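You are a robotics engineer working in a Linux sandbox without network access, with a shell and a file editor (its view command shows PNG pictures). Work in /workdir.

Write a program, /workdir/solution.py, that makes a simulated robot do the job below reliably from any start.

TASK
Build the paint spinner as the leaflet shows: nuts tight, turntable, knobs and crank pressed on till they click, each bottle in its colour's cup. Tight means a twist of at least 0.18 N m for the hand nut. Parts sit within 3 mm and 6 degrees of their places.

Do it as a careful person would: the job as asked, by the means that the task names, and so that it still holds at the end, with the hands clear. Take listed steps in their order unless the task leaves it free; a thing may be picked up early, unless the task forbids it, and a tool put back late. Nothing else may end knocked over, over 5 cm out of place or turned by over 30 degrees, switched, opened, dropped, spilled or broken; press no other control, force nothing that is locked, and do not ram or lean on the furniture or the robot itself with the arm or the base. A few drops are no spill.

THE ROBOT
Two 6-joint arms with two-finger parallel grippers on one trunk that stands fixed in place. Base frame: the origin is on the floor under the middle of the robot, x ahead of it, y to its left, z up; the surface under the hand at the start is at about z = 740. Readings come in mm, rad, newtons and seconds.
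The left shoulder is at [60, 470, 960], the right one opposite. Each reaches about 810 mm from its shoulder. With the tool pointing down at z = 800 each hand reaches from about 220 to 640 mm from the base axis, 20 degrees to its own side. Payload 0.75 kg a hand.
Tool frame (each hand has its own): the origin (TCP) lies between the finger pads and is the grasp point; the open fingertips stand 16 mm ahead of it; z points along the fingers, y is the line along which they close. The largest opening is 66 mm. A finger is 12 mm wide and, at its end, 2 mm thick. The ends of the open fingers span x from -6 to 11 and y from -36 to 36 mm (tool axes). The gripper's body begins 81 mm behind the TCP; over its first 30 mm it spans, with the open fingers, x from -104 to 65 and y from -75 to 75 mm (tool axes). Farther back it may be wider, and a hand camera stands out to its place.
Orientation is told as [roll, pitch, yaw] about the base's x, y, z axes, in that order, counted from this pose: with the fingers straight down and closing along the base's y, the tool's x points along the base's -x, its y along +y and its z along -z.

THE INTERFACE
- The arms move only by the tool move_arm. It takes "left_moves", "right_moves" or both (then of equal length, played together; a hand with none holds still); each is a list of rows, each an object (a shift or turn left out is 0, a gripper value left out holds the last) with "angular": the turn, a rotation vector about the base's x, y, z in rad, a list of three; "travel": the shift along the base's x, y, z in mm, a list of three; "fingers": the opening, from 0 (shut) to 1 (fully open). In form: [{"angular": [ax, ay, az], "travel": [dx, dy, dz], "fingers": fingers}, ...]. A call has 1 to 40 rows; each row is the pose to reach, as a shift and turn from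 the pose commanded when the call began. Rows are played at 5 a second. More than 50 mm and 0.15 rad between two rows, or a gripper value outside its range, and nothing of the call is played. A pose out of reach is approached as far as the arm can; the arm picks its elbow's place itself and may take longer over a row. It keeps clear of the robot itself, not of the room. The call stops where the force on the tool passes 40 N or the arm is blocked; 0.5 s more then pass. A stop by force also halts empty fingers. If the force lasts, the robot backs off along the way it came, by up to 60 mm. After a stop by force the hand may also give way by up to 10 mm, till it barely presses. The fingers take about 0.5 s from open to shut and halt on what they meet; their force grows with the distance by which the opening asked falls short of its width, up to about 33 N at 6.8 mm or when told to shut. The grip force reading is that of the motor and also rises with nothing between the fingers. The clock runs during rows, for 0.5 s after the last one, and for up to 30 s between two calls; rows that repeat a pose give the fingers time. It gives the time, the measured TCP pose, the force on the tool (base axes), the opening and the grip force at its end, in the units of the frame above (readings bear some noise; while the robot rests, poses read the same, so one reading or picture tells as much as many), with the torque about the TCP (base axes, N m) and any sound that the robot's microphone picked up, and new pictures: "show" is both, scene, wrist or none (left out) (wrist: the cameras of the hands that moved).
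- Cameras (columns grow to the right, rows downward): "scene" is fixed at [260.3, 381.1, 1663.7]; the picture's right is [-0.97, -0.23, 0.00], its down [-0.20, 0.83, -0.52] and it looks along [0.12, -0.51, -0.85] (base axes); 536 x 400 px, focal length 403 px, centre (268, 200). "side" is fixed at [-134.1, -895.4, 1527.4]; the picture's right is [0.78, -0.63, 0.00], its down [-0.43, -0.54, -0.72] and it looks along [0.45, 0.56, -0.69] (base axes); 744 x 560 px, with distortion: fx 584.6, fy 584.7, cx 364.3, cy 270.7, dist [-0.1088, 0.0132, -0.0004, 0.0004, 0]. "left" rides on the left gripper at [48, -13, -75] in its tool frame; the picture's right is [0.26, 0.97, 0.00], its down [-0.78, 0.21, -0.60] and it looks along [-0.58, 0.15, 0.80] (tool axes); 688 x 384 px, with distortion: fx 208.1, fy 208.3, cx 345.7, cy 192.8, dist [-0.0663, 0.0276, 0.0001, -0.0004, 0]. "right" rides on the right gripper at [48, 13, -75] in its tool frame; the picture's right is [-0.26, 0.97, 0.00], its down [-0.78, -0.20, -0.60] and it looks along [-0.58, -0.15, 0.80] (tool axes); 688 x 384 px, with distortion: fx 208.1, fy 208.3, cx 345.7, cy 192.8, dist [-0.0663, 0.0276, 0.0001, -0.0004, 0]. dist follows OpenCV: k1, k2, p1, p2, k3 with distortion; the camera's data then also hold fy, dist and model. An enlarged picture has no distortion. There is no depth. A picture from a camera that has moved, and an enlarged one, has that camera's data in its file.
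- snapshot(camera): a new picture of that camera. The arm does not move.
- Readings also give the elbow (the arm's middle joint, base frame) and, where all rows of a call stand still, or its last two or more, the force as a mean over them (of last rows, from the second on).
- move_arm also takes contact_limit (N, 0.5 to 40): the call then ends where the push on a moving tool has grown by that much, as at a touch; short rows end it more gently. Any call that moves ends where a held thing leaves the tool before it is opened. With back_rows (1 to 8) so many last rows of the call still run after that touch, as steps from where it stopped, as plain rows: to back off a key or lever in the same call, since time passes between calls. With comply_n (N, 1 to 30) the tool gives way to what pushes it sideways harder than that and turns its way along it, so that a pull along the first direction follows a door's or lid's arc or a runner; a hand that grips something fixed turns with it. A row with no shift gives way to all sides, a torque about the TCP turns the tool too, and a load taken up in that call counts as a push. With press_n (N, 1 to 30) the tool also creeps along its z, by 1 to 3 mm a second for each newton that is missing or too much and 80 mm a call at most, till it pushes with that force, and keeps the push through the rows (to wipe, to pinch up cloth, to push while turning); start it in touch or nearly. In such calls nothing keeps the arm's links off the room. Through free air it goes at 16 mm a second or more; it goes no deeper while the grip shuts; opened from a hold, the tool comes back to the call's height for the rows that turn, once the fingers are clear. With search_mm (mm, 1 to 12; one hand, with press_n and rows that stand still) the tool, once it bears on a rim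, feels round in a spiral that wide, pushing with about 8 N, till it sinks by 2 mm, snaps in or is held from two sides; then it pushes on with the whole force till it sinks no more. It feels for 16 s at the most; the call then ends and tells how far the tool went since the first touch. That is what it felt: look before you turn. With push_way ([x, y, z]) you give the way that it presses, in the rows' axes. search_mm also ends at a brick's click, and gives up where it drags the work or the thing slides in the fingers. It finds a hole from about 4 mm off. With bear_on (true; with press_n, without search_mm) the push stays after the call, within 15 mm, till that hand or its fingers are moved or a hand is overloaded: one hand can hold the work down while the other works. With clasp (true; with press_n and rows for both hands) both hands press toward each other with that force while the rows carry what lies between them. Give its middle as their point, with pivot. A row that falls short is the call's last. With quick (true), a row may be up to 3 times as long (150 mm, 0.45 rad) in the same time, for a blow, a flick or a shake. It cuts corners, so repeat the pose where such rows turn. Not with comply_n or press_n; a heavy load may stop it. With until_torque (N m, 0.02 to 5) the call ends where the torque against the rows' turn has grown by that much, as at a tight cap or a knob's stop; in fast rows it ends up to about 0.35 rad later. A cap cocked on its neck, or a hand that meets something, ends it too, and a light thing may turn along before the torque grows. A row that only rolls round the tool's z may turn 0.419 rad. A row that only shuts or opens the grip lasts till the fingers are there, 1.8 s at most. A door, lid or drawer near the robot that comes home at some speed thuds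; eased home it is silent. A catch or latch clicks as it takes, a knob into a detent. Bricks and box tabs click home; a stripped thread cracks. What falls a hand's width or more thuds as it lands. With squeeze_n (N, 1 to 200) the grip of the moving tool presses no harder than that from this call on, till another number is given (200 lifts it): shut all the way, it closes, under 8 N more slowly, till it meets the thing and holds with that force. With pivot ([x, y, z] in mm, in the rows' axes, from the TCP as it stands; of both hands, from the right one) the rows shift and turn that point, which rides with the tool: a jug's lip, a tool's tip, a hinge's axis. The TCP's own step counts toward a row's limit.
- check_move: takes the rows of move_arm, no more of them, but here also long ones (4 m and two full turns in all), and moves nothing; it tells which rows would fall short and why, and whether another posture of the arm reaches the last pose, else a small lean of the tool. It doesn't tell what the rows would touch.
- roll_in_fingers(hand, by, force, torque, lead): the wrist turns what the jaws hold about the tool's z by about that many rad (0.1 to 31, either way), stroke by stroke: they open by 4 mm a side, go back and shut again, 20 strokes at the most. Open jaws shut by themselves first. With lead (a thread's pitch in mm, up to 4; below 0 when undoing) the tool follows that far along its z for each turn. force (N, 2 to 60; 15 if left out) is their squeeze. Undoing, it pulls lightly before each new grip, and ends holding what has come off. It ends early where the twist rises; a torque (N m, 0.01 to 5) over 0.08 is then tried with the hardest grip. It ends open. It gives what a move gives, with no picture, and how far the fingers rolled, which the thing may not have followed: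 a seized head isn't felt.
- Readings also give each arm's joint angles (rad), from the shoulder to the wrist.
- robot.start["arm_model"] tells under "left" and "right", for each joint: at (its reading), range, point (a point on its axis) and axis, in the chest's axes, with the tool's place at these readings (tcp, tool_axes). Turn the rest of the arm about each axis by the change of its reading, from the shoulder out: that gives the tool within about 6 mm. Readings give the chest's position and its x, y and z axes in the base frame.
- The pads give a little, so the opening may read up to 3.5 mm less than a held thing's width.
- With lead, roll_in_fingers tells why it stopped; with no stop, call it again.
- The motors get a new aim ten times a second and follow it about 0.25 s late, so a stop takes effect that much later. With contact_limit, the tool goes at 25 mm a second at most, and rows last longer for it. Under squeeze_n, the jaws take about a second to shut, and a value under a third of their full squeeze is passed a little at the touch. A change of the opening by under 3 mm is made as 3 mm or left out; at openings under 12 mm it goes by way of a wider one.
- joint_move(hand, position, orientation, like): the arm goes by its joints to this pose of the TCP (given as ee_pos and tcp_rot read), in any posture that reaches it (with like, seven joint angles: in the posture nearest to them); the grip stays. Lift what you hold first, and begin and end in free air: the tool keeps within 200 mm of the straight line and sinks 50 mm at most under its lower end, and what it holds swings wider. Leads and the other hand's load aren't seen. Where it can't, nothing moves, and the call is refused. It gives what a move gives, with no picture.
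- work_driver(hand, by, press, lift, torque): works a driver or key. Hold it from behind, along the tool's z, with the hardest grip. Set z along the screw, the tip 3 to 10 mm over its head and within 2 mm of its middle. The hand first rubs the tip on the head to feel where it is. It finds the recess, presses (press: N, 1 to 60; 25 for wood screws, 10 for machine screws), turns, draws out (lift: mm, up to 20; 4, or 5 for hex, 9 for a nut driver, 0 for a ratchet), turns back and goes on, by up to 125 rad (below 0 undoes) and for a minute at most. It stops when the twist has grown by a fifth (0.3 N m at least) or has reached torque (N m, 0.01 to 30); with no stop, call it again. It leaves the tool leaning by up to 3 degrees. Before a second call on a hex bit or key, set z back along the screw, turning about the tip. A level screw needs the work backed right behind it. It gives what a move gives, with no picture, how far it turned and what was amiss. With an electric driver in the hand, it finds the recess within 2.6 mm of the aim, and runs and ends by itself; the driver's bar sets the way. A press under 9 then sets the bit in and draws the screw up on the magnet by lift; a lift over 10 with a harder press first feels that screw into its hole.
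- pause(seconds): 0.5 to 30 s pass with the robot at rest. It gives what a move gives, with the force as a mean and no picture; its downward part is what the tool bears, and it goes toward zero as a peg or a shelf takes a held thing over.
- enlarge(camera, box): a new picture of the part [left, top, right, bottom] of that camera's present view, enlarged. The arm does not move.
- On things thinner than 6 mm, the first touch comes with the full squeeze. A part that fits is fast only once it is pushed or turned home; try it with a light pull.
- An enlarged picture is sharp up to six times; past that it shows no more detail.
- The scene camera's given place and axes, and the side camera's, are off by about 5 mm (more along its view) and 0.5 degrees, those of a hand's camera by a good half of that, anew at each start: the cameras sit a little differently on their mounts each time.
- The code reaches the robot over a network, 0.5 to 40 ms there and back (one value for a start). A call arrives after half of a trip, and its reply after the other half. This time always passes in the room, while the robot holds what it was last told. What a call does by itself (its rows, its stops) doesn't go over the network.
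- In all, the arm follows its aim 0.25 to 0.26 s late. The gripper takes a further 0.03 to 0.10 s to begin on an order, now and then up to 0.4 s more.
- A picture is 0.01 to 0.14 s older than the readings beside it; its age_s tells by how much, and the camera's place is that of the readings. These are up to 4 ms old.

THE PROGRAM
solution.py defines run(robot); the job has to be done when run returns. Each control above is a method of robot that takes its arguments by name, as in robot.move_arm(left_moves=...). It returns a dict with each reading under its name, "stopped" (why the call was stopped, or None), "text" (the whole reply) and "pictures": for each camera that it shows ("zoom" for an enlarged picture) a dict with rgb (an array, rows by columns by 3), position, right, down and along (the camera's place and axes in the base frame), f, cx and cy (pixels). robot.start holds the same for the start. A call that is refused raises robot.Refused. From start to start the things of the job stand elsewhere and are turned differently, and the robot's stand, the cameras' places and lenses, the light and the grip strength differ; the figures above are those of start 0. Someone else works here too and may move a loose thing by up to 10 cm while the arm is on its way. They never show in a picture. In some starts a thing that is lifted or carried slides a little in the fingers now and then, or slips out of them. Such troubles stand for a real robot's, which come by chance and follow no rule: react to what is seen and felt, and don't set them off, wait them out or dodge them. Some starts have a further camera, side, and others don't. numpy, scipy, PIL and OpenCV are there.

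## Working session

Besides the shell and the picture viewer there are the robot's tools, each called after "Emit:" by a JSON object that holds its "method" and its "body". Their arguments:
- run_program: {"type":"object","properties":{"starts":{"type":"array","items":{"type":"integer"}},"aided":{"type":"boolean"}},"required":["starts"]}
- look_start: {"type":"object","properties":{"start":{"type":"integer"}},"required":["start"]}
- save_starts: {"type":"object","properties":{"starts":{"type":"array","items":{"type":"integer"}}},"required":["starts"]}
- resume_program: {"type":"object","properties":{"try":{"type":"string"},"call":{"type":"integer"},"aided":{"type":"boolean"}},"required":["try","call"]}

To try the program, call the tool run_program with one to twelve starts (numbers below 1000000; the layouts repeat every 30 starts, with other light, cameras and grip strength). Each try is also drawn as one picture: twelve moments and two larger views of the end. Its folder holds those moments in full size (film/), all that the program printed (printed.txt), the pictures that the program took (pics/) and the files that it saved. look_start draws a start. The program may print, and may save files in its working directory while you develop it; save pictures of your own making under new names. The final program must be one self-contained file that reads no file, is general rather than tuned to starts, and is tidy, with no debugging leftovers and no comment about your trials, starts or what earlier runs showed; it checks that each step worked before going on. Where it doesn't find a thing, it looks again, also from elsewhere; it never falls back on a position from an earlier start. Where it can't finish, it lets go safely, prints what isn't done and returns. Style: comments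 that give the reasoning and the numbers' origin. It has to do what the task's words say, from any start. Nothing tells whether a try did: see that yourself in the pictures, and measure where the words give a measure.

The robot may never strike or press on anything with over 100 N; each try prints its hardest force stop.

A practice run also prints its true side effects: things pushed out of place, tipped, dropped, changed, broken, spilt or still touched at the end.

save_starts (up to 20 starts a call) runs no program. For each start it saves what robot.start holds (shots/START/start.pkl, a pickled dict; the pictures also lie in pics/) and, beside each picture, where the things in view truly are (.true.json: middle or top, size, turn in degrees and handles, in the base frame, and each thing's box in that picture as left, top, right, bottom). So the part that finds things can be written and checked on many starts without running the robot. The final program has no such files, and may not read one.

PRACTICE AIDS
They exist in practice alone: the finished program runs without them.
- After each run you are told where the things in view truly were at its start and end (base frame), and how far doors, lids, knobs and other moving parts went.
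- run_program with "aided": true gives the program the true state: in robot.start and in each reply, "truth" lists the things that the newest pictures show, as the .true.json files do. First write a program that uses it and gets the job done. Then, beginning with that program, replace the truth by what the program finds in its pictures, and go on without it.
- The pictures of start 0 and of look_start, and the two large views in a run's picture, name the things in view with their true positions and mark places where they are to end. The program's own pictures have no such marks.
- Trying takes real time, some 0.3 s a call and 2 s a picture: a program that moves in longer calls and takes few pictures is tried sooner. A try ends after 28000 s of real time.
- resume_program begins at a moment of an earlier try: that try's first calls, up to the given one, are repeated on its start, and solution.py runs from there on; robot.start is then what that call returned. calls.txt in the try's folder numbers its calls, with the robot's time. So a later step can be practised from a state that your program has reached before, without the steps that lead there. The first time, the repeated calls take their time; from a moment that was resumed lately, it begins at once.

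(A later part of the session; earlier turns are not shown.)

```bash
cd /workdir && cat src/k_hands.py src/l_job.py exp/dbg.py exp/e7.py exp/e8.py exp/sm.py exp/ov.py
```

```text
# ---------------------------------------------------------------------------------------------
# Taking parts, setting them down and fitting them.
# ---------------------------------------------------------------------------------------------

class Mishap(Exception):
    """A move that went wrong, after which the step can be tried again."""


def way_out(tool):
    """The direction in which the open fingers slide off a part: as near to upward as their pads allow."""
    return unit(UPWARD - tool[:3, 1] * tool[2, 1])


def offset(M, d):
    return shift(*d) @ M


class Builder(Bench):
    def __init__(self, robot):
        super().__init__(robot)
        self.fitted = {}

    def take(self, arm, part, hold):
        """Picks a part up and measures how it sits in the hand."""
        grip, opening = GRIPS[part.kind], opening_for(part.kind)
        out = way_out(part.M @ hold)
        self.travel(self.use(arm), offset(part.M @ hold, 35 * out), opening)
        before = part.M
        view = arm.look(part.middle, 1.1 * part.shape.size + 35)
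        if self.see([view], part, resting_belief(part.M, 0.01 if part.shape.size < 80 else 0.03), 14) < GOOD_FIT:
            raise Mishap("isn't where it was")
        if part.kind not in NOT_ROUND:              # a round part's turn about its axis doesn't matter
            hold = pose(rz(-heading((inv(before) @ part.M)[:3, 0]))) @ hold
        goal = part.M @ hold
        arm.approach(offset(goal, 22 * out), 10 * out, within=1.0, tries=2)
        arm.move(goal, 5, learn=False)
        if (arm.tool - goal)[:3, 3] @ out > 3.5:
            arm.move(offset(goal, 35 * out), 10)
            raise Mishap("blocked the fingers")
        arm.fingers(0, grip.squeeze)
        if abs(arm.width - grip.width + 1) > 3:
            arm.fingers(opening)
            arm.move(offset(goal, 35 * out), 10)
            raise Mishap("wasn't between the fingers")
        arm.load = part
        part.put(part.M, arm)
        arm.move(raised(arm.tool, 8), 4)
        arm.move(raised(arm.tool, 32), 10)
        self.check_load(arm)

    def check_load(self, arm):
        part = arm.load
        view = arm.look(part.middle, 1.1 * part.shape.size + 20)
        prior = belief((0.02, 0.04, 0.02), (2.5, 1.5, 2.5), arm.tool[:3, :3])
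        if self.see([view], part, prior) < GOOD_FIT:
            raise Mishap("can't be seen in the hand")

    def let_go(self, arm, carrier):
        part, arm.load = arm.load, None
        part.put(part.M, carrier)
        arm.fingers(opening_for(part.kind))
        arm.move(offset(arm.tool, 25 * way_out(arm.tool)), 8)

    def sink(self, arm, goal, past=3.0):
        """Lowers the hand toward a pose in short stretches, which the soft joints turn into a push
        of 15 N at the most. Returns how far above the pose it is held up."""
        height = arm.tool[2, 3] - goal[2, 3]
        while True:
            before, aim = height, max(height - 7, -past)
            arm.move(raised(goal, aim), 3.5, learn=False)
            height = arm.tool[2, 3] - goal[2, 3]
            if height < 1 - past or height > before - 1:
                return height

    def set_down(self, arm, M):
        part, room = arm.load, self.room()
        tools = alike(part.kind, M) @ inv(part.local)
        goal = tools[effort(arm, room, raised(tools, 2), opening_for(part.kind)).argmin()]
        self.travel(arm, raised(goal, 25))
        self.check_load(arm)
        self.sink(arm, goal, 6)
        self.let_go(arm, None)

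    def sight_pose(self, arm, goal, X):
        """The nearest pose to one above the goal from which the camera sees the place X past the
        fingers and their load."""
        ring = X + np.r_[14 * SPINS[::4, :3, 0], [(0, 0, -12)]]
        offsets = [np.r_[far * rz(a)[:2, 0], up] for far in (0, 20, 35, 50, 70, 90, 115) for up in (0, 20, 45)
                   for a in (np.radians(range(0, 360, 30)) if far else [0])]
        poses = np.array([offset(goal, d) for d in sorted(offsets, key=np.linalg.norm)])
        good = within_range(arm.joints_for(poses))
        good &= self.room().clearance(raised(poses, -4), self.moving_points(arm)) > 3
        fingers = finger_shape(arm.width)
        near = [(part.shape, part.M) for part in self.things(arm.load)
                if part.carrier is self.base and np.linalg.norm(part.middle - X) < 130]
        best = []
        for M in poses[good]:
            camera = M @ arm.mount
            eye, seen = camera[:3, 3], apply(inv(camera), ring)
            rays, far = unit(ring - eye), np.linalg.norm(ring - eye, axis=1)
            shown = (abs(seen[:, :2]) < seen[:, 2:] * (1.2, 0.75)).all(1)
            for shape, N in [(fingers, M), (arm.load.shape, M @ arm.load.local)] + near:
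                shown &= shape.hit(apply(inv(N), eye), rays @ N[:3, :3]) > far - 22
            best.append((shown.sum(), M))
            if shown.all():
                break
        return max(best, key=lambda b: b[0], default=(0, raised(goal, 45)))[1]

    def see_base(self, arm, X):
        """Measures the base anew, most exactly near the place X."""
        views, others = [arm.look(), arm.look(X, 70)], self.in_front(self.base)
        if self.see(views[:1], self.base, belief((0.005, 0.005, 0.03), (6, 6, 2.5))) < GOOD_FIT:
            M = fit(views[:1], BASE, self.base.M, belief((0.005, 0.005, 0.1), (15, 15, 3)), others=others)[0]
            if merit_of(views[:1], "base", M, others, 0.2) < GOOD_FIT:
                raise Mishap("lost sight of the base")
            self.base.put(M, None)
        prior = belief((0.003, 0.003, 0.004), (1.2, 1.2, 0.8))
        self.base.put(fit(views, FITTINGS, self.base.M, prior, (4, 4, 3, 2), others)[0], None)
        return views

    def meshing(self, arm, step, seat):
        """The seat, turned by under half a tooth so that the teeth fall between those of its mate."""
        mate = self.fitted["crank gear" if step.kind == "double gear" else "double gear"]
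        self.see([arm.look(mate.middle, 125)], mate, belief((0.004, 0.004, 0.1), (0.4, 0.4, 0.4)))
        turn_of = lambda M: heading((inv(self.base.M) @ M)[:3, 0])
        wanted = np.pi / 10 - 3 * (turn_of(mate.M) - np.pi)
        return seat @ pose(rz(wrap(wanted - turn_of(seat), 2 * np.pi / TEETH[step.kind])))

    def bring_over(self, arm, step):
        """Takes the load to just above where it enters, by sight. Returns the tool's pose at the seat."""
        part, host = arm.load, self.fitted[step.host]
        seats = lambda: seats_for(step, host.M, self.base.M)
        choice = seat_costs(arm, self.room(), step, seats(), inv(part.local)[None])[0].argmin()
        goal = seats()[0][choice] @ inv(part.local)
        X = apply(host.M, step.seat) + (0, 0, step.entry)
        if step.kind == "bridge":
            X = apply(self.base.M, (SPINDLE_X, PIN_Y, 60))
        self.travel(arm, self.sight_pose(arm, raised(goal, step.entry + 14), X))
        views = self.see_base(arm, X)
        if host is not self.base:
            self.see(views[1:], host, belief((0.01, 0.01, 0.1 if host.kind == "crank" else 0.01), (1, 1, 0.7)))
        self.check_load(arm)
        seat = seats()[0][choice]
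        if step.kind in ("double gear", "spindle"):
            seat = self.meshing(arm, step, seat)
        goal = seat @ inv(part.local)
        clear = step.entry + 3 - (seat[2, 3] - apply(host.M, step.seat)[2])
        self.travel(arm, raised(goal, clear + 12 + OVER.get(step.kind, 0)))
        arm.approach(raised(goal, clear + OVER.get(step.kind, 0)), 10 * UPWARD)
        return goal, clear


OVER = {"bridge": 9.5, "guard": 18}     # these first pass loosely over the spindle


CLICKS = ("turntable", "knob", "crank", "grip")


class Job(Builder):
    def insert(self, arm, step):
        part = arm.load
        goal, clear = self.bring_over(arm, step)
        note("over", (arm.tool - goal)[:3, 3], np.degrees(difference(arm.tool, goal)[:3]))
        height = self.sink(arm, goal, 0.5 if step.kind == "dish" else 3)
        note("sunk", height, clear, (arm.tool - goal)[:2, 3])
        if height > clear - 4.5 and step.kind not in ("nut", "dish"):
            arm.feel_round(3)
            note("searched", (arm.tool - goal)[:3, 3])
            goal = offset(goal, (arm.tool - goal)[:3, 3] * (1, 1, 0))
            height = arm.tool[2, 3] - goal[2, 3]
        if step.kind in ("double gear", "spindle"):
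            for turn in np.radians((12, -12, 6, -6, 18)):
                if height < 5:
                    break
                N = goal @ part.local @ pose(rz(turn)) @ inv(part.local)
                arm.move(raised(arm.tool, 5), 4, learn=False)
                arm.move(raised(N, height + 4), 8, learn=False)
                height = self.sink(arm, N)
                note("turned", np.degrees(turn), height)
        if step.kind in CLICKS:
            lead = arm.command - arm.q
            for force in (12, 17, 22, 26, 30, 32, 32):
                arm.push(force)
                note("pressed", force, (arm.tool - goal)[:3, 3], arm.force)
            arm.send([arm.q + lead] * 2)
        if step.kind == "nut":
            self.screw(arm, step)
        self.let_go(arm, self.base)
        seat = apply(self.fitted[step.host].M, step.seat)
        part.put(pose(swing(part.M[:3, 2], UPWARD) @ part.M[:3, :3], seat), self.base)
        view = arm.look(part.middle, 1.1 * part.shape.size + 25)
        note("seen on seat", self.see([view], part, belief((0.03, 0.03, 0.1), (1, 1, 3))), part.M[:3, 3] - seat)

    def screw(self, arm, step):
        for _ in range(3):
            arm.read(self.robot.roll_in_fingers(hand=arm.side, by=20, force=20, torque=0.3, lead=2))
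            arm.command = arm.q.copy()
            note("rolled", arm.tool[2, 3] - self.base.M[2, 3])
            if "twist" in arm.reply["text"][:400]:
                break

    def carry_out(self, step):
        seat = apply(self.fitted[step.host].M, step.seat)
        part = min((part for part in self.parts if part.kind == step.kind and part.carrier is None),
                   key=lambda part: np.linalg.norm(part.middle - seat))
        avoid = []
        for _ in range(5):
            if not self.inspect(part):
                raise Failure(f"the {part.kind} is gone")
            room = self.room(part)
            seats = seats_for(step, self.fitted[step.host].M, self.base.M)
            move = plan(self.arms, part, room, self.usable, lambda arm, G: seat_costs(arm, room, step, seats, G).min(1), avoid)
            note("plan", step.kind, move.cost, move.arm.side, np.degrees(tilt_of(part.M)), np.degrees(tilt_of(move.hold @ pose(DOWN))),
                 move.hold[:3, 3], move.stop if move.stop is None else move.stop[:3, 3])
            try:
                self.take(move.arm, part, move.hold)
            except Mishap as mishap:
                note("mishap", mishap)
                if move.arm.load is None:
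                    avoid.append(part.M @ move.hold)
                    continue
            if move.stop is None:
                self.insert(move.arm, step)
                self.fitted[step.kind] = part
                return
            self.set_down(move.arm, move.stop)


import pickle,os,time,traceback
np.set_printoptions(precision=2,suppress=True,linewidth=220)
LOG=open('log.txt','w');ST={'n':0,'t':0,'k':0}
def _f(a): return '%.2f'%a if isinstance(a,(float,np.floating)) else str(a)
def note(*a): LOG.write('# %d %.0fs '%(ST['n'],ST['t'])+' '.join(map(_f,a))+'\n');LOG.flush()
class Rec:
    def __init__(s,r): s.r=r;s.start=r.start;s.Refused=r.Refused;s.log=[];s.job=None
    def __getattr__(s,n):
        def f(**k):
            ST['n']+=1
            o=getattr(s.r,n)(**k);ST['t']=o.get('t',ST['t'])
            if n!='enlarge':
                h=k.get('hand') or ('left' if 'left_moves' in k else 'right');a=[x for x in s.job.arms if x.side==h][0]
                R=Rotation.from_euler("xyz",o[h+"_tcp_rot"]).as_matrix()@DOWN;M=forward(h,inverse(h,pose(R,o[h+'_ee_pos']))+a.offset)
                rows=k.get(h+'_moves',[]);opt={x:y for x,y in k.items() if not x.endswith('_moves') and x!='push_way'}
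                known=('stop','t:','left_','right_','chest','left joints','right joints')
                extra=' | '.join(l for l in o['text'].split('\n') if l.strip() and not l.startswith(known))
                fr=__import__('sys')._getframe(1);st=[]
                while fr and len(st)<6: st.append(fr.f_code.co_name);fr=fr.f_back
                st=[x for x in st if x not in('send','follow','move','run','carry_out','w')]
                LOG.write('%d %.0fs %s %s r%d %s p%s F%s M%s w%.1f g%.0f %s %s %s\n'%(ST['n'],ST['t'],h[0],'<'.join(st[:2]),len(rows),rows and np.round(rows[-1]['travel'],1),np.round(M[:3,3],1),np.round(o.get(h+'_mean force',o[h+'_force'])),np.array(o[h+'_moment']),o[h+'_grip_width'],o[h+'_finger_force'],opt or '',(o['stopped'] or '')[:110],extra[:420]));LOG.flush()
            s.log.append((n,k,{a:b for a,b in o.items() if a not in('pictures','truth')}));return o
        return f
def overlay(v,items,name,others=()):
    im=(np.clip(v.rgb*v.arm.balance,0,1)**0.8*255).astype(np.uint8)
    for sh,M in items:
        E=Edges(v,sh,M,others,spacing=7)
        for u,o in zip(E.uv,E.outline): cv2.circle(im,tuple(np.round(u*16).astype(int)),14,(0,255,0) if o else (0,255,255),-1,cv2.LINE_AA,4)
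    ST['k']+=1;cv2.imwrite('o%04d_%03d_%s.jpg'%(ST['n'],ST['k'],name.replace(' ','_')),im[:,:,::-1])
_see=Bench.see
def w(self,views,part,prior,reach=0):
    M0=part.M;m=_see(self,views,part,prior,reach);d=difference(part.M,M0)
    note('see',part.kind,__import__('sys')._getframe(1).f_code.co_name,m,'d',np.degrees(d[:3]),d[3:],'at',part.M[:3,3],'tilt',np.degrees(tilt_of(part.M)))
    overlay(views[0],[(part.shape,part.M)],part.kind,self.in_front(part));return m
Bench.see=w
_sb=Builder.see_base
def w(self,arm,X):
    M0=self.base.M;views=_sb(self,arm,X);d=difference(self.base.M,M0);note('base',np.degrees(d[:3]),d[3:]);overlay(views[1],[(FITTINGS,self.base.M)],'pin',self.in_front(self.base));return views
Builder.see_base=w
ARMK=('offset','squeeze','command','told_mount','mount','mount_doubt','balance','woods','lens','q','width')
def checkpoint(job,name):
    th=job.things();car=lambda p:None if p.carrier is None else p.carrier.side if isinstance(p.carrier,Arm) else th.index(p.carrier)
    rest={k:v for k,v in vars(job).items() if k not in('robot','arms','right','left','base','parts','fitted')}
    d=dict(n=ST['n'],arms=[{k:getattr(a,k) for k in ARMK} for a in job.arms],parts=[(p.kind,p.local,car(p)) for p in th],fitted={k:th.index(p) for k,p in job.fitted.items()},rest=rest)
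    import gzip;pickle.dump(d,gzip.open('ck_%s.pkl'%name,'wb',1));note('CHECKPOINT',name)
def restore(job,fn,robot):
    import gzip;d=pickle.load(gzip.open(fn,'rb'));job.robot=robot;job.arms=[]
    for side,e in zip(('right','left'),d['arms']):
        a=Arm.__new__(Arm);vars(a).update(e);a.robot,a.side,a.load=robot,side,None;job.arms.append(a)
    job.right,job.left=job.arms;th=[Part(k,M) for k,M,_ in d['parts']]
    for p,(_,_,c) in zip(th,d['parts']):
        if isinstance(c,str): p.carrier=getattr(job,c);p.carrier.load=p
        elif c is not None: p.carrier=th[c]
    job.base,job.parts=th[0],th[1:];job.fitted={k:th[i] for k,i in d['fitted'].items()};vars(job).update(d['rest']);ST['n']=d['n']
def run(robot):
    robot=Rec(robot);robot.job=job=Job(robot)
    job.survey();job.fitted['base']=job.base
    for p in job.parts: note('found',p.kind,p.merit,p.middle,np.degrees(tilt_of(p.M)))
    print('parts',len(job.parts),'t',ST['t'],'exists',os.path.exists('/workdir/NOTES.md'))
    for k,step in enumerate(STEPS):
        checkpoint(job,str(k))
        try: job.carry_out(step)
        except Exception as e:
            note(traceback.format_exc());print(step.kind,repr(e))
            if any(a.load for a in job.arms) or k<6: break
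    pickle.dump(robot.log,open('log.pkl','wb'))
def run(robot):
    robot=Rec(robot);robot.job=job=Job.__new__(Job);restore(job,'/workdir/runs/011_start24/ck_0.pkl',robot)
    a=job.use(job.right)
    X=free_spots(job.room(),job.usable,'knob',[SHOULDER['right']],1)[0];print(X,np.linalg.norm((X-SHOULDER['right'])[:2]))
    G=pose(hand_axes(heading(X-SHOULDER['right'])),X+(0,0,16))
    job.travel(a,raised(G,30),0)
    def raw(dz,n=3,**k):
        a.read(robot.move_arm(right_moves=[{'travel':[0,0,dz]}]*n,**k));return '%.1f/%.0f'%(a.tool[2,3]-G[2,3],a.force[2])
    def resync():
        raw(45);a.command=a.q.copy();a.move(raised(G,50),8);a.move(raised(G,8),4)
    a.move(raised(G,8),4)
    print('down',[raw(-2) for k in range(14)]);print('up',[raw(2) for k in range(24)]);resync()
    for name,k in (('p5',dict(press_n=5)),('p15',dict(press_n=15)),('p28',dict(press_n=28)),('search',dict(press_n=20,search_mm=2)),('bear',dict(press_n=15,bear_on=True))):
        print(name,raw(0,15,push_way=[0,0,-1],**k),'t %.1f'%a.reply['t'],np.round((a.tool-G)[:3,3],1),a.force,raw(0),[raw(2) for k in range(16)]);resync()
    a.read(robot.move_arm(right_moves=[{'travel':[0,0,-2*k]} for k in range(1,14)],contact_limit=3));print('limit',a.reply['stopped'],np.round((a.tool-G)[:3,3],1),a.force,raw(0),[raw(2) for k in range(16)]);resync()
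    pickle.dump(robot.log,open('log.pkl','wb'))
import sys,re,glob
# sm.py run [from_checkpoint]: one line per step
for d in sorted(glob.glob('/workdir/runs/'+sys.argv[1]+'*')):
    print('==',d.split('/')[-1]);line='';on=len(sys.argv)<3
    for l in open(d+'/log.txt'):
        if not l.startswith('# '):
            m=re.search(r'(heard|sound|click|thud|crack)[^|]*',l)
            if m and on: line+=' <%s %s>'%(l.split()[0],m.group(0)[:40].strip())
            if 'passed its limit' in l and on: line+=' <%s FORCESTOP>'%l.split()[0]
            continue
        n,t,r=l[2:].strip().split(' ',2);r=re.sub(r'\s+',' ',r).replace('[ ','[').replace(' ]',']');r=re.sub(r'(\.\d)\d',r'\1',r) if not r.startswith(('see','plan')) else r
        if r.startswith('CHECKPOINT'):
            if line: print(line)
            on=on or r.split()[1]==sys.argv[2];line='%s@%s %s:'%(r.split()[1],n,t) if on else '';continue
        if not on or r.startswith(('found','base ')): continue
        if r.startswith('see '):
            m=float(re.search(r' (\d\.\d\d) d',r).group(1))
            if m<0.6: line+=' {%s %s}'%(n,r.split(' d [')[0][4:])
            continue
        if r.startswith('plan'): r=re.sub(r'\[[^\]]*\]','',r,count=1)
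        line+=' | '+r[:150]
    print(line)
import sys,glob,cv2;sys.path.insert(0,'/workdir')
from mont import mont
# ov.py cols width run:pattern ...
ims=[];lab=[]
for a in sys.argv[3:]:
    r,p=a.split(':')
    for f in sorted(glob.glob(f'/workdir/runs/{r}/o{p}*.jpg')): ims.append(cv2.imread(f)[:,:,::-1]);lab.append(r.split('start')[1]+' '+f.split('/')[-1][:-4])
mont(ims,'/workdir/v/a.jpg',int(sys.argv[1]),int(sys.argv[2]),lab);print(len(ims))
```

```bash
cd /workdir && python3 exp/sm.py 013_ && ls runs && ls runs/013_start24 | head -30 && cat mont.py
```

```text
== 013_start1
0@144 236s: | plan crank gear 0.08 right 0.10 0.00  None | over [0.1 0.2 32.0] [0.2 -0.2 0.1] | sunk 0.5 31.2 [-0.2 0.7] | seen on seat 0.83 [-0.76 0.37 0.97]
1@176 310s: | plan double gear 0.20 right 0.06 0.00  None | over [-0.3 -0.3 30.3] [-0.0 0.1 -0.0] | sunk 5.3 31.2 [0.0 0.7] | turned 12.0 -0.2 | seen on seat 0.96 [-1.19 0.33 -0.18]
2@216 360s: | plan spindle 0.08 right 0.08 0.00  None | over [0.2 -0.6 31.4] [0.0 -0.1 0.2] | sunk -0.0 31.2 [-0.1 0.3] | seen on seat 0.73 [-0.54 0.38 0.71]
3@250 401s: | plan spacer 0.29 right 2.90 10.00  None | over [-0.1 -0.2 58.4] [0.0 -0.2 0.4] | sunk 1.4 57.5 [0.4 -0.1] | seen on seat 0.94 [0.24 -0.97 2.96]
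4@286 448s: | plan spacer 0.18 right 0.08 0.00  None {307 base see_base 0.43} | over [0.4 0.1 57.3] [0.0 0.0 -0.1] | sunk -1.2 57.5 [-0.1 0.2] | seen on seat 0.93 [-1.36 0. 2.46]
5@329 505s: | plan bridge 0.19 right 0.09 0.00  None | over [0.3 -0.2 32.4] [-0.0 -0.2 -0.4] | sunk 9.3 23.6 [0.4 1.4] | seen on seat 0.91 [0.19 1.02 9.86]
6@362 555s: | Traceback (most recent call last):
7@365 565s: | plan nut 0.30 right 0.06 0.00  None {382 base see_base 0.52} | over [-0.2 -0.7 17.7] [-0.1 -0.0 -0.4] | sunk 3.5 17.8 [0.6 0.7] | rolled 65.6 | rolled 63.5 | rolled 60.7 {398 nut insert 0.07} | seen on seat 0.07 [0. 0. 0.]
8@398 778s: | plan guard 2.51 right 0.07 50.66  None {415 guard check_load 0.23} | mishap can't be seen in the hand {420 base see_base 0.23} {421 guard check_load 0.26} | Traceback (most recent call last):
== 013_start12
0@94 150s: | plan crank gear 0.08 right 0.06 0.00  None | over [0.1 0.5 30.7] [-0.0 0.2 0.0] | sunk 1.2 31.2 [0.2 0.5] | seen on seat 0.85 [0. 0.69 0.9]
1@130 228s: | plan double gear 0.21 right 0.03 0.00  None | over [-0.4 0.1 30.6] [0.1 0.1 -0.1] | sunk 0.0 31.2 [0.2 0.5] | seen on seat 0.95 [0.17 0.7 0.07]
2@168 272s: | plan spindle 0.14 right 4.34 10.00  None | over [0.2 -0.2 31.4] [0.3 -0.1 -0.3] | sunk 0.3 31.2 [0.7 -0.0] | seen on seat 0.80 [0.61 0.02 0.42]
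3@201 313s: | plan spacer 0.10 right 0.11 0.00  None | over [0.5 -0.0 57.8] [-0.0 0.2 -0.1] | sunk 35.8 57.5 [0.5 0.4] {234 spacer insert 0.32} | seen on seat 0.32 [-0. 0. 0.]
4@234 351s: | plan spacer 0.23 right 3.73 10.00  None | over [0.1 0.3 57.1] [0.3 0.0 0.0] | sunk 37.7 57.5 [0.4 -0.5] | seen on seat 0.98 [0.28 0.49 4.31]
5@268 391s: | plan bridge 0.34 right 0.05 0.00  None | over [-0.2 -0.9 34.3] [-0.0 -0.1 0.0] | sunk 3.0 23.6 [0.5 0.8] | seen on seat 0.70 [0.22 0.93 2.7]
6@302 436s: | plan nut 0.43 right 0.04 0.00  None | over [-0.5 -0.3 18.8] [0.0 -0.0 -0.2] | sunk 6.2 17.8 [-0.2 -0.2] | rolled 72.8 | rolled 63.5 | rolled 59.7 | seen on seat 0.80 [-1.91 0.17 -2.55]
7@336 678s: | plan nut 0.17 right 0.01 10.00  None {353 base see_base 0.41} | over [-0.0 0.0 17.1] [-0.0 0.4 0.] | sunk 7.1 17.8 [0.3 -0.4] | rolled 57.0 | rolled 58.8 | rolled 60.7 | seen on seat 0.81 [-1.42 0.93 5.08]
8@367 813s: | plan guard 2.66 right 0.04 50.66  None {391 base see_base 0.00} | Traceback (most recent call last):
== 013_start24
0@94 147s: | plan crank gear 0.07 right 0.03 0.00  None | over [0.9 0.1 33.8] [0.3 -0.3 -0.2] | sunk 0.7 31.2 [0.7 -0.0] | seen on seat 0.88 [0.47 0.12 0.44]
1@136 233s: | plan double gear 0.19 right 0.01 0.00  None | over [0.3 0.1 32.2] [0.1 0.0 0.2] | sunk 0.7 31.2 [0.1 0.8] | seen on seat 0.96 [0.11 0.46 0.54]
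2@172 275s: | plan spindle 0.08 right 0.06 0.00  None | over [0.5 -1.4 33.1] [0.0 -0.2 -0.3] | sunk 0.6 31.2 [0.5 0.5] | seen on seat 0.77 [0.84 0.04 0.49]
3@210 320s: | plan spacer 0.19 right 0.10 10.00  None | over [0.5 0.9 59.9] [0.2 0.0 0.0] | sunk 56.0 57.5 [1.0 0.9] | searched [-1.7 -1.2 1.9] | seen on seat 0.97 [-1. -1.06 1.24]
4@242 361s: | plan spacer 0.20 right 0.10 0.00  None | over [0.1 -0.3 60.1] [-0.0 -0.3 -0.1] | sunk 0.8 57.5 [0.7 -0.6] | seen on seat 0.86 [-0.05 -0.24 2.26]
5@281 408s: | plan bridge 0.14 right 0.07 0.00  None | over [-0.1 0.2 35.8] [0.0 -0.2 0.1] | sunk 0.8 23.6 [0.8 -0.1] | seen on seat 0.85 [1.08 -0.34 0.73]
6@318 455s: | plan nut 0.09 right 4.82 0.00  None | over [0.1 -0.2 18.4] [0. -0.2 0.0] | sunk 7.5 17.8 [0.1 -0.2] | rolled 79.8 | rolled 79.8 | rolled 79.8 | seen on seat 0.69 [0.73 -0.92 3.95]
7@351 539s: | plan nut 0.12 right 0.02 10.00  None | over [0.2 -0.4 17.9] [0.1 0.2 -0.2] | sunk 7.3 17.8 [0.0 0.2] | rolled 78.6 | rolled 78.6 | rolled 78.6 | seen on seat 0.92 [-0.07 -0.23 7.31]
8@382 621s: | plan guard 0.76 right 0.05 22.06  None {399 guard check_load 0.14} | mishap can't be seen in the hand {404 bridge bring_over 0.00} {405 guard check_load 0.18} | Traceback (most recent call last):
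== 013_start5
0@94 149s: | plan crank gear 0.07 right 0.01 0.00  None | over [-0.2 0.3 31.2] [0.2 0.0 -0.0] | sunk 0.4 31.2 [0.5 0.1] | seen on seat 0.89 [0.22 0.13 0.67]
1@130 229s: | plan double gear 0.20 right 0.03 0.00  None | over [-0.1 0.3 30.2] [0.0 0.3 0.0] | sunk 5.9 31.2 [0.7 0.4] | turned 12.0 -0.4 | seen on seat 0.97 [-0.02 0.26 -0.14]
2@170 278s: | plan spindle 0.08 right 0.05 0.00  None | over [1.0 0.8 32.4] [0.1 0.0 -0.2] | sunk -0.1 31.2 [-0.0 0.0] | seen on seat 0.76 [-0.07 0.02 0.12]
3@209 324s: | plan spacer 0.20 right 0.02 10.00  None | over [0.1 -0.0 59.5] [0.2 -0.2 -0.3] | sunk 37.8 57.5 [1.2 0.5] {244 spacer insert 0.12} | seen on seat 0.12 [0. 0. 0.]
4@244 364s: | plan spacer 0.19 right 0.12 0.00  None | over [0.2 -0.1 58.9] [0.0 -0.2 0.] | sunk 37.2 57.5 [0.7 0.1] {276 spacer insert 0.33} | seen on seat 0.33 [0. -0. 0.]
5@276 402s: | plan bridge 0.55 right 0.05 0.00  None | over [0.0 0.5 35.4] [0.2 -0.2 0.0] | sunk 2.9 23.6 [0.5 -0.0] | seen on seat 0.78 [0.56 -0.34 2.16]
6@314 452s: | plan nut 0.14 right 4.78 10.00  None | over [-0.1 -0.5 16.5] [-0.2 -0.0 -0.2] | sunk 12.4 17.8 [1.2 0.3] | rolled 82.8 | rolled 82.8 | rolled 82.8 | seen on seat 0.82 [-0.38 0.05 1.46]
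7@344 548s: | plan nut 0.76 right 0.00 10.00  None | over [0.7 -0.1 18.6] [0.0 -0.2 -0.1] | sunk 6.5 17.8 [0.0 -0.3] | rolled 77.1 | rolled 77.1 | rolled 77.1 | seen on seat 0.98 [0.02 -0.77 5.78]
8@379 659s: | plan guard 2.54 left 0.31 9.50  [438. 30. 746.] {396 guard check_load 0.55} {399 guard check_load 0.55} | plan guard 0.01 right 0.12 9.50  None {423 guard check_load 0.18} | mishap can't be seen in the hand {427 bridge bring_over 0.00} {428 guard check_load 0.09} | Traceback (most recent call last):
003_start0
004_start0
005_start0
005_start1
005_start17
005_start4
006_start1
006_start11
006_start28
007_start0
008_start0
008_start4
009_start0
009_start11
009_start13
009_start18
009_start20
009_start21
009_start23
009_start27
009_start28
009_start3
009_start7
009_start9
010_start1
011_start1
011_start12
011_start24
011_start5
012_start24
013_start1
013_start12
013_start24
013_start5
calls.txt
ck_0.pkl
ck_1.pkl
ck_2.pkl
ck_3.pkl
ck_4.pkl
ck_5.pkl
ck_6.pkl
ck_7.pkl
ck_8.pkl
film
film.png
log.pkl
log.txt
o0099_001_crank_gear.jpg
o0102_002_crank_gear.jpg
o0110_003_crank_gear.jpg
o0117_004_base.jpg
o0117_005_pin.jpg
o0118_006_crank_gear.jpg
o0136_007_crank_gear.jpg
o0139_008_double_gear.jpg
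o0142_009_double_gear.jpg
o0149_010_double_gear.jpg
o0156_011_base.jpg
o0156_012_pin.jpg
o0157_013_double_gear.jpg
o0158_014_crank_gear.jpg
o0172_015_double_gear.jpg
o0175_016_spindle.jpg
import cv2,numpy as np
def mont(ims,fn,cols=2,w=None,labels=None):
    ims=[i.copy() for i in ims]
    if w: ims=[cv2.resize(i,(w,int(i.shape[0]*w/i.shape[1])),interpolation=cv2.INTER_AREA if w<i.shape[1] else cv2.INTER_CUBIC) for i in ims]
    H=max(i.shape[0] for i in ims);W=max(i.shape[1] for i in ims)
    rows=(len(ims)+cols-1)//cols;o=np.zeros((rows*H,cols*W,3),np.uint8)
    for k,i in enumerate(ims):
        i=np.ascontiguousarray(i)
        if labels: cv2.putText(i,str(labels[k]),(4,16),0,0.5,(0,255,255),1,cv2.LINE_AA)
        o[k//cols*H:k//cols*H+i.shape[0],k%cols*W:k%cols*W+i.shape[1]]=i
    cv2.imwrite(fn,o[:,:,::-1],[cv2.IMWRITE_JPEG_QUALITY,92] if fn.endswith('jpg') else [])
```

View /workdir/start0/pics/000_side.png

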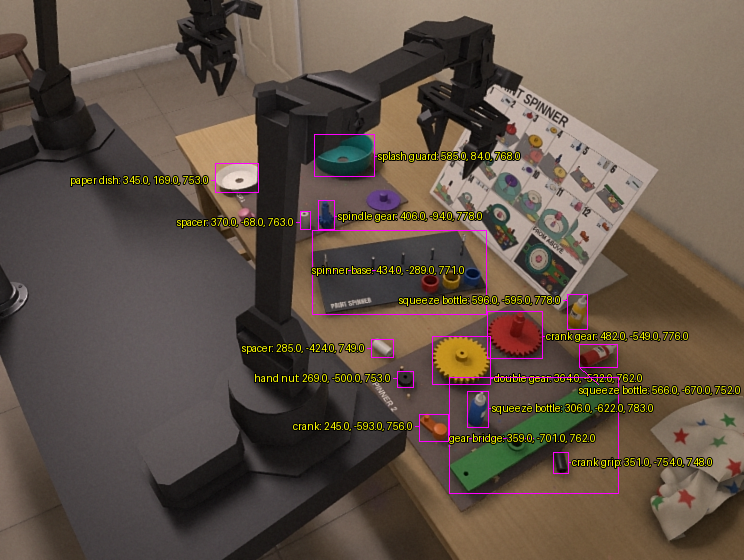

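```bash
cd /workdir && ls runs/013_start24 | grep -v '^o0' ; ls runs/013_start24/film; cat runs/013_start24/printed.txt; sed -n '/CHECKPOINT 6/,/CHECKPOINT 7/p' runs/013_start24/log.txt | cut -c1-330
```

```text
calls.txt
ck_0.pkl
ck_1.pkl
ck_2.pkl
ck_3.pkl
ck_4.pkl
ck_5.pkl
ck_6.pkl
ck_7.pkl
ck_8.pkl
film
film.png
log.pkl
log.txt
pics
printed.txt
solution.py
00_0s.png
01_24s.png
02_52s.png
03_78s.png
04_106s.png
05_134s.png
06_211s.png
07_263s.png
08_329s.png
09_410s.png
10_532s.png
11_668s.png
parts 17 t 147.1 exists True
guard Mishap("can't be seen in the hand")
# 318 455s CHECKPOINT 6
319 456s r travel<look_from_above r3 [-1.9 -1.1 40.3] p[ 531.8 -314.9  853. ] F[-0. -0. -2.] M[ 0.06 -0.1  -0.01] w55.1 g0   
320 464s r swing_to<travel r35 [-168.5  287.   -17.7] p[366.8 -30.5 854.2] F[-4. -5. -0.] M[ 0.03 -0.03  0.01] w66.0 g0   
321 465s r travel<look_from_above r1 [ -1.3  -2.2 -16.5] p[366.5 -30.5 843.3] F[2. 0. 2.] M[-0.08  0.07 -0.03] w66.0 g0   
# 322 465s see nut inspect 0.86 d [ 2.9  -0.56  1.29] [ 1.01  1.26 -8.04] at [349.49 -28.59 735.1 ] tilt 4.82
# 322 465s plan nut 0.09 right 4.82 0.00 [ 0.92  0.38 20.5 ] None
323 467s r swing_to<travel r6 [-10.6   0.7  19.5] p[353.  -31.1 839.2] F[ 3.  5. -1.] M[ 0.09 -0.05  0.02] w37.0 g0   
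324 468s r travel<take r3 [ -2.   -1.9 -73.4] p[354.4 -30.9 789.8] F[1. 1. 2.] M[-0.1   0.05 -0.02] w37.0 g0   
# 325 468s see nut take 0.68 d [-0.1  -0.21  0.88] [ 0.17 -1.2   4.18] at [349.66 -29.79 739.27] tilt 4.59
326 470s r approach<take r5 [-3.   0.8 -8.3] p[351.8 -30.2 781. ] F[1. 1. 1.] M[-0.08  0.09 -0.02] w37.0 g0   
327 470s r approach<take r1 [ 9.   4.5 35.4] p[352.  -32.4 788.6] F[-0.  0. -2.] M[ 0.11 -0.03 -0.02] w37.0 g0   
328 472s r approach<take r4 [ -1.7  -2.6 -28.1] p[355.3 -30.6 784.6] F[-3. -4.  1.] M[-0.08  0.08 -0.01] w37.0 g0   
329 474s r take r8 [ -7.   -2.2 -28.7] p[352.5 -31.  759.9] F[1. 1. 2.] M[-0.15  0.02  0.  ] w37.0 g0   
330 475s r fingers<take r1 [0. 0. 0.] p[352.4 -30.9 759.6] F[ 0. -0.  2.] M[-0.08  0.07  0.02] w24.8 g23 {'squeeze_n': 25}  
331 476s r take r5 [ 4.6  6.9 31.6] p[351.6 -31.2 765. ] F[ 1.  2. -2.] M[ 0.11 -0.05  0.02] w24.8 g23   
332 478s r take r4 [-0.3 -1.1 32.5] p[350.4 -31.9 795.6] F[-1.  1. -3.] M[ 0.08 -0.04  0.02] w24.8 g22   
# 333 478s see nut check_load 0.76 d [-0.74  1.54 -0.14] [-1.1  -2.29  3.19] at [346.37 -33.45 778.27] tilt 6.18
334 479s r travel<bring_over r3 [-1.3 -2.5 48.2] p[350.6 -31.7 844.1] F[-0.  0. -2.] M[ 0.1  -0.04  0.03] w24.8 g23   
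335 485s r swing_to<travel r27 [ 182.9 -173.2  -18.9] p[ 535.  -200.   846.7] F[-6. -3. -1.] M[ 0.04 -0.11  0.01] w24.8 g22   
336 486s r travel<bring_over r1 [ -3.5   0.6 -16.4] p[ 535.  -200.2  835.3] F[1. 1. 2.] M[-0.07  0.07 -0.01] w24.8 g23   
# 338 486s see base see_base 0.82 d [-0.05 -0.19  0.33] [ 0.19 -0.11 -0.19] at [ 520.65 -314.89  746.35] tilt 0.30
# 338 486s base [-0.01 -0.15  0.28] [-0.09  0.09  0.06]
# 339 486s see nut check_load 0.84 d [-4.4   0.42 -3.5 ] [-0.13 -0.24  0.57] at [ 533.67 -197.8   817.89] tilt 4.48
340 488s r swing_to<travel r4 [-1.7 20.2 -0.6] p[ 532.2 -181.   832.2] F[-2. -0.  1.] M[-0.07  0.05  0.01] w24.8 g22   
341 488s r travel<bring_over r1 [4.2 0.  2.6] p[ 532.7 -180.4  832.3] F[-4. -3.  0.] M[-0.07  0.08 -0.01] w24.8 g23   
342 490s r approach<bring_over r6 [ -2.9  -2.2 -16.8] p[ 533.3 -180.7  820.8] F[1. 1. 1.] M[-0.04  0.05 -0.02] w24.8 g23   
# 342 490s over [ 0.18 -0.26 18.4 ] [ 0.   -0.21  0.01]
343 492s r sink<insert r5 [ 0.1  0.4 -6.8] p[ 533.6 -180.8  814.1] F[1. 1. 1.] M[-0.06  0.07 -0.02] w24.8 g22   
344 493s r sink<insert r5 [-1.2  1.6 -6.9] p[ 533.2 -180.7  810. ] F[-2. -2.  5.] M[-0.1   0.06 -0.01] w24.6 g22   
345 495s r sink<insert r5 [-0.1  0.2 -4.1] p[ 533.3 -180.7  809.9] F[-4. -3. 10.] M[-0.14  0.24  0.03] w24.6 g22   
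# 345 495s sunk 7.50 17.80 [ 0.14 -0.24]
346 532s r screw<insert r0 [] p[ 535.2 -177.6  826.4] F[-5. -3. -0.] M[ 0.06 -0.09  0.01] w0.0 g8 {'hand': 'right', 'by': 20, 'force': 20, 'torque': 0.3, 'lead': 2} the grip shut on nothing fingers rolled: 0.873 | strokes: 1
# 346 532s rolled 79.82
347 534s r screw<insert r0 [] p[ 535.2 -177.6  826.4] F[-5. -3. -0.] M[ 0.03 -0.1   0.  ] w0.0 g8 {'hand': 'right', 'by': 20, 'force': 20, 'torque': 0.3, 'lead': 2} the jaws are shut, and hold nothing fingers rolled: 0.0 | strokes: 0
# 347 534s rolled 79.82
348 536s r screw<insert r0 [] p[ 535.2 -177.6  826.4] F[-5. -3. -0.] M[ 0.06 -0.1  -0.01] w0.0 g8 {'hand': 'right', 'by': 20, 'force': 20, 'torque': 0.3, 'lead': 2} the jaws are shut, and hold nothing fingers rolled: 0.0 | strokes: 0
# 348 536s rolled 79.82
349 537s r fingers<let_go r1 [0. 0. 0.] p[ 535.2 -177.5  826.4] F[-1. -1.  0.] M[-0.07  0.09  0.01] w37.0 g0   
350 539s r let_go<insert r6 [ 7.5  2.4 55.3] p[ 540.  -176.1  860.1] F[-0. -0. -2.] M[ 0.08 -0.09 -0.02] w37.0 g0   
# 351 539s see nut insert 0.69 d [  0.2   -0.06 -10.05] [ 0.73 -0.92  3.95] at [ 532.82 -178.06  789.62] tilt 0.21
# 351 539s seen on seat 0.69 [ 0.73 -0.92  3.95]
# 351 539s CHECKPOINT 7
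```

```bash
cd /workdir && sed -n '/CHECKPOINT 3/,/CHECKPOINT 6/p' runs/013_start5/log.txt | grep -E 'sink|let_go|over|sunk' | cut -c1-230
```

```text
225 342s r travel<bring_over r2 [-1.4 -1.3 33.6] p[489.5 -74.  841.9] F[ 0. -1. -2.] M[ 0.09 -0.02  0.  ] w16.5 g19   
231 347s r approach<bring_over r1 [ 0.2 -0.1 -2.1] p[ 486.7 -141.4  843.3] F[ 5.  4. -2.] M[-0.05  0.07 -0.02] w16.5 g19   
232 349s r approach<bring_over r6 [ -3.9  -2.7 -33.3] p[ 487.  -141.5  831.1] F[1. 1. 1.] M[-0.01  0.06 -0.03] w16.5 g19   
233 350s r approach<bring_over r1 [ 4.   4.6 35. ] p[ 484.9 -142.8  839.1] F[ 0. -0. -2.] M[ 0.01 -0.05  0.02] w16.5 g19   
234 351s r approach<bring_over r5 [ -4.3  -3.  -33. ] p[ 486.2 -140.1  832. ] F[1. 0. 1.] M[-0.02  0.09 -0.02] w16.5 g20   
235 352s r approach<bring_over r1 [ 6.1  1.6 34.2] p[ 485.3 -142.2  839.9] F[-1. -1. -2.] M[ 0.05 -0.05  0.03] w16.5 g19   
236 354s r approach<bring_over r5 [ -5.   -3.5 -34.1] p[ 486.1 -141.7  833. ] F[1. 1. 2.] M[-0.03  0.11 -0.03] w16.5 g19   
# 236 354s over [ 0.17 -0.07 59.55] [ 0.27 -0.28 -0.3 ]
237 355s r sink<insert r5 [ 3.4  2.9 -2.8] p[ 486.6 -141.1  825.6] F[-3. -3.  1.] M[-0.11  0.05  0.01] w16.5 g19   
238 356s r sink<insert r5 [ -3.6  -2.6 -11.6] p[ 486.6 -141.3  819.2] F[1. 1. 2.] M[-0.06  0.07 -0.02] w16.5 g20   
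239 358s r sink<insert r5 [-0.6  1.  -6.3] p[ 486.6 -141.2  812.4] F[ 1. -0.  2.] M[-0.06  0.1  -0.03] w16.5 g19   
240 360s r sink<insert r5 [-0.2  0.2 -6.8] p[ 487.2 -141.1  811.3] F[-4. -3. 15.] M[-0.18  0.21 -0.02] w16.5 g20   
241 361s r sink<insert r5 [-0.   0.  -1.1] p[ 487.2 -141.   811.3] F[-5. -4. 15.] M[-0.16  0.24 -0.03] w16.5 g20   
# 241 361s sunk 37.85 57.50 [1.26 0.59]
242 362s r fingers<let_go r1 [0. 0. 0.] p[ 486.6 -140.7  804.4] F[-1. -1.  5.] M[-0.11  0.05  0.  ] w30.5 g0   
243 364s r let_go<insert r6 [ 6.9  4.9 50.3] p[ 486.9 -140.2  828.2] F[-0. -0. -2.] M[ 0.08 -0.09  0.  ] w30.5 g0   
258 382s r travel<bring_over r2 [-1.  -0.3 29.6] p[ 357.9 -489.5  851. ] F[-0.  1. -3.] M[-0.04 -0.05  0.04] w17.1 g20   
263 385s r travel<bring_over r1 [ 3.3  0.4 18.1] p[ 490.  -417.4  852.2] F[-0.  0. -2.] M[-0.01 -0.09  0.01] w17.1 g20   
265 388s r approach<bring_over r6 [ -3.4  -0.4 -26.3] p[ 473.3 -415.3  843.8] F[1. 0. 1.] M[0.01 0.09 0.03] w17.1 g19   
266 389s r approach<bring_over r1 [ 6.  -0.4 26.1] p[ 472.2 -415.5  850.1] F[-0.  0. -2.] M[-0.06 -0.1   0.03] w17.1 g19   
267 391s r approach<bring_over r5 [ -7.4   1.1 -26. ] p[ 471.2 -416.1  843. ] F[ 0. -0.  2.] M[-0.01  0.05  0.02] w17.1 g19   
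268 391s r approach<bring_over r1 [ 7.9  1.7 26.9] p[ 472.2 -413.7  851.1] F[-1.  1. -3.] M[-0.01 -0.07 -0.01] w17.1 g19   
269 393s r approach<bring_over r5 [ -7.  -4. -27.] p[ 472.4 -415.6  843.4] F[1. 1. 2.] M[0.   0.09 0.02] w17.1 g20   
# 269 393s over [ 0.27 -0.16 58.95] [ 0.09 -0.23  0.  ]
270 394s r sink<insert r5 [-0.5  1.9 -6.9] p[ 471.8 -415.7  836.4] F[1. 0. 2.] M[-0.02  0.09  0.  ] w17.1 g19   
271 396s r sink<insert r5 [ 0.3  0.1 -6.8] p[ 472.1 -415.5  829.3] F[ 0. -0.  1.] M[-0.01  0.06  0.02] w17.1 g19   
272 398s r sink<insert r5 [-0.3  0.1 -7.2] p[ 472.2 -415.5  822.4] F[1. 0. 2.] M[-0.05  0.12 -0.01] w17.1 g18   
273 399s r sink<insert r5 [ 0.   0.  -6.9] p[ 472.8 -415.3  821.6] F[-5. -1. 13.] M[0.02 0.19 0.01] w17.1 g19   
# 273 399s sunk 37.20 57.50 [0.71 0.18]
274 400s r fingers<let_go r1 [0. 0. 0.] p[ 472.2 -415.2  815.6] F[-0. -1.  4.] M[ 0.02  0.1  -0.01] w30.2 g0   
275 402s r let_go<insert r6 [ 7.6  0.8 42.9] p[ 472.5 -415.1  839.7] F[-0. -0. -2.] M[-0.01 -0.11 -0.01] w30.2 g0   
292 424s r travel<bring_over r3 [-2.5  1.1 53.2] p[ 469.9 -702.3  859. ] F[ 0.  0. -4.] M[-0.04 -0.08 -0.03] w45.1 g33   
294 430s r travel<bring_over r2 [ -2.8  -0.9 -33.8] p[ 521.5 -285.1  830.1] F[2. 1. 1.] M[-0.01  0.07 -0.01] w45.1 g33   
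298 432s r travel<bring_over r1 [ 6.6  2.6 30.8] p[ 520.  -285.1  835.3] F[-0.  0. -3.] M[-0.01 -0.07 -0.04] w45.1 g33   
300 434s r approach<bring_over r1 [ 0.4  0.2 -0.4] p[ 480.1 -308.   839.8] F[ 4.  2. -2.] M[-0.05  0.06 -0.01] w45.1 g33   
301 436s r approach<bring_over r6 [ -4.5  -2.3 -28.5] p[ 480.2 -308.5  829.7] F[1. 0. 2.] M[0.11 0.04 0.03] w45.1 g33   
302 436s r approach<bring_over r1 [ 5.3  4.1 26.3] p[ 477.9 -309.2  833.2] F[-0. -1. -2.] M[ 0.   -0.14  0.05] w45.1 g33   
303 438s r approach<bring_over r4 [ -5.7  -3.6 -26.8] p[ 480.  -308.7  828.8] F[1. 0. 2.] M[0.1  0.07 0.04] w45.1 g34   
304 438s r approach<bring_over r1 [ 5.4  4.5 27.1] p[ 477.7 -308.8  833.1] F[-0.  0. -3.] M[-0.01 -0.07  0.01] w45.1 g33   
305 440s r approach<bring_over r4 [ -5.8  -3.1 -26.6] p[ 479.  -308.3  828.5] F[1. 0. 1.] M[-0.02  0.08 -0.03] w45.1 g33   
# 305 440s over [ 0.01  0.53 35.46] [ 0.21 -0.25  0.05]
306 441s r sink<insert r5 [ 0.2 -0.3 -6.8] p[ 478.7 -308.7  821.2] F[ 1. -0.  0.] M[-0.06  0.11 -0.04] w45.1 g33   
307 443s r sink<insert r5 [ 1.6  0.7 -6.2] p[ 479.1 -308.6  815.2] F[-1. -0.  1.] M[-0.16  0.08 -0.08] w45.1 g33   
308 444s r sink<insert r5 [-1.5 -0.5 -7.1] p[ 478.8 -308.3  808. ] F[ 0. -0.  1.] M[-0.06  0.08 -0.04] w45.1 g33   
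309 446s r sink<insert r5 [ 0.2 -1.6 -7.3] p[ 478.9 -309.4  799.7] F[-1. -0.  0.] M[ 0.02 -0.07 -0.02] w45.1 g33   
310 448s r sink<insert r5 [ 1.1  0.8 -7.5] p[ 479.5 -308.9  796.1] F[-4. -1.  7.] M[-0.1   0.15 -0.05] w45.1 g33   
311 449s r sink<insert r4 [ 0.3  0.1 -2.4] p[ 479.6 -308.9  796. ] F[-6. -2. 11.] M[-0.08  0.18 -0.02] w45.1 g33   
# 311 449s sunk 2.93 23.60 [ 0.56 -0.02]
312 450s r fingers<let_go r1 [0. 0. 0.] p[ 479.2 -308.9  789.9] F[-4. -1.  6.] M[-0.06  0.06  0.03] w55.2 g0   
313 452s r let_go<insert r6 [ 6.7  2.3 43.4] p[ 479.7 -309.   814.3] F[-0.  0. -2.] M[ 0.01 -0.07  0.01] w55.2 g0   
```

```bash
cd /workdir && sed -n '/CHECKPOINT 5/,/CHECKPOINT 7/p' runs/013_start1/log.txt | grep -E 'sink|let_go|over|sunk|see ' | cut -c1-200; ls runs/013_start1/pics | tail -40 | tr '\n' ' '
```

```text
# 332 512s see bridge inspect 0.97 d [-1.51  0.36 -0.16] [-1.13 -0.9   0.17] at [ 362.25 -685.28  757.08] tilt 3.11
# 335 516s see bridge take 0.98 d [-0.29  0.07 -0.06] [-0.3  -0.43  0.18] at [ 361.86 -685.43  757.55] tilt 0.36
# 343 527s see bridge check_load 0.92 d [-0.32 -0.21  0.08] [-1.06 -0.48 -0.01] at [ 358.94 -685.08  795.6 ] tilt 0.37
344 528s r travel<bring_over r3 [-2.6  0.6 52. ] p[ 361.1 -684.9  856.2] F[-0.  0. -3.] M[-0.03 -0.06  0.03] w45.2 g30   
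346 537s r travel<bring_over r2 [ -3.7  -0.9 -33.5] p[ 426.3 -339.7  826.5] F[ 1. -1.  1.] M[-0.02  0.1   0.02] w45.2 g31   
# 348 537s see base see_base 0.64 d [-0.19  0.03 -0.7 ] [ 0.32 -2.17  1.1 ] at [ 432.58 -280.59  749.6 ] tilt 0.16
# 349 537s see bridge check_load 0.88 d [0.57 0.27 0.02] [ 0.5   0.04 -0.27] at [ 428.95 -340.41  816.5 ] tilt 0.54
350 538s r travel<bring_over r1 [ 7.5  2.7 28.7] p[ 426.  -339.5  838. ] F[ 0. -1. -2.] M[ 0.05 -0.07  0.  ] w45.2 g29   
352 541s r approach<bring_over r6 [ -3.4  -1.7 -15.5] p[ 427.7 -288.   826. ] F[1. 0. 1.] M[-0.03  0.07 -0.02] w45.2 g30   
353 542s r approach<bring_over r1 [ 6.8  0.3 28.4] p[ 426.5 -290.5  836.3] F[ 0.  0. -3.] M[ 0.03  0.   -0.01] w45.2 g31   
354 544s r approach<bring_over r5 [ -6.8  -2.5 -28.1] p[ 427.1 -289.9  825.6] F[1. 0. 1.] M[-0.06  0.06 -0.02] w45.2 g30   
# 354 544s over [ 0.35 -0.21 32.49] [-0.09 -0.21 -0.41]
355 545s r sink<insert r5 [-0.3  0.1 -7. ] p[ 426.6 -289.8  819. ] F[1. 0. 1.] M[-0.01  0.07  0.01] w45.2 g30   
356 547s r sink<insert r5 [ 4.8  2.6 -3.3] p[ 426.8 -289.   812.7] F[-3. -1.  0.] M[-0.03  0.08 -0.02] w45.2 g30   
357 548s r sink<insert r5 [-5.  -2.3 -9.7] p[ 426.2 -288.8  805.5] F[0. 0. 2.] M[ 0.07 -0.06  0.08] w45.2 g30   
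358 550s r sink<insert r5 [ 1.4  0.3 -6.5] p[ 426.7 -288.8  802.5] F[-4. -2.  8.] M[-0.07  0.13 -0.03] w45.2 g30   
359 552s r sink<insert r5 [-1.1 -0.2 -3.6] p[ 427.2 -288.2  802.5] F[-5. -2. 16.] M[-0.07  0.    0.01] w45.2 g30   
# 359 552s sunk 9.33 23.60 [0.43 1.48]
360 553s r fingers<let_go r1 [0. 0. 0.] p[ 426.5 -288.   802.6] F[-1. -0.  1.] M[ 0.05 -0.07 -0.01] w55.1 g0   
361 555s r let_go<insert r6 [ 7.7  3.3 50.2] p[ 428.4 -288.1  829. ] F[-1. -0. -2.] M[ 0.02 -0.06  0.02] w55.1 g0   
# 362 555s see bridge insert 0.91 d [ 1.17 -4.43  0.05] [0.19 1.02 9.86] at [ 429.2  -289.04  793.43] tilt 4.59
# 365 565s see nut inspect 0.95 d [1.94 0.52 0.7 ] [-1.17  0.12 -3.31] at [ 277.44 -512.18  747.19] tilt 0.19
374_zoom.json 374_zoom.png 382_zoom.json 382_zoom.png 387_zoom.json 387_zoom.png 388_zoom.json 388_zoom.png 389_zoom.json 389_zoom.png 402_zoom.json 402_zoom.png 406_zoom.json 406_zoom.png 409_zoom.json 409_zoom.png 412_zoom.json 412_zoom.png 418_zoom.json 418_zoom.png 422_zoom.json 422_zoom.png 423_zoom.json 423_zoom.png 424_zoom.json 424_zoom.png 443_zoom.json 443_zoom.png 448_zoom.json 448_zoom.png 453_zoom.json 453_zoom.png 461_zoom.json 461_zoom.png 465_zoom.json 465_zoom.png 466_zoom.json 466_zoom.png 467_zoom.json 467_zoom.png 
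```

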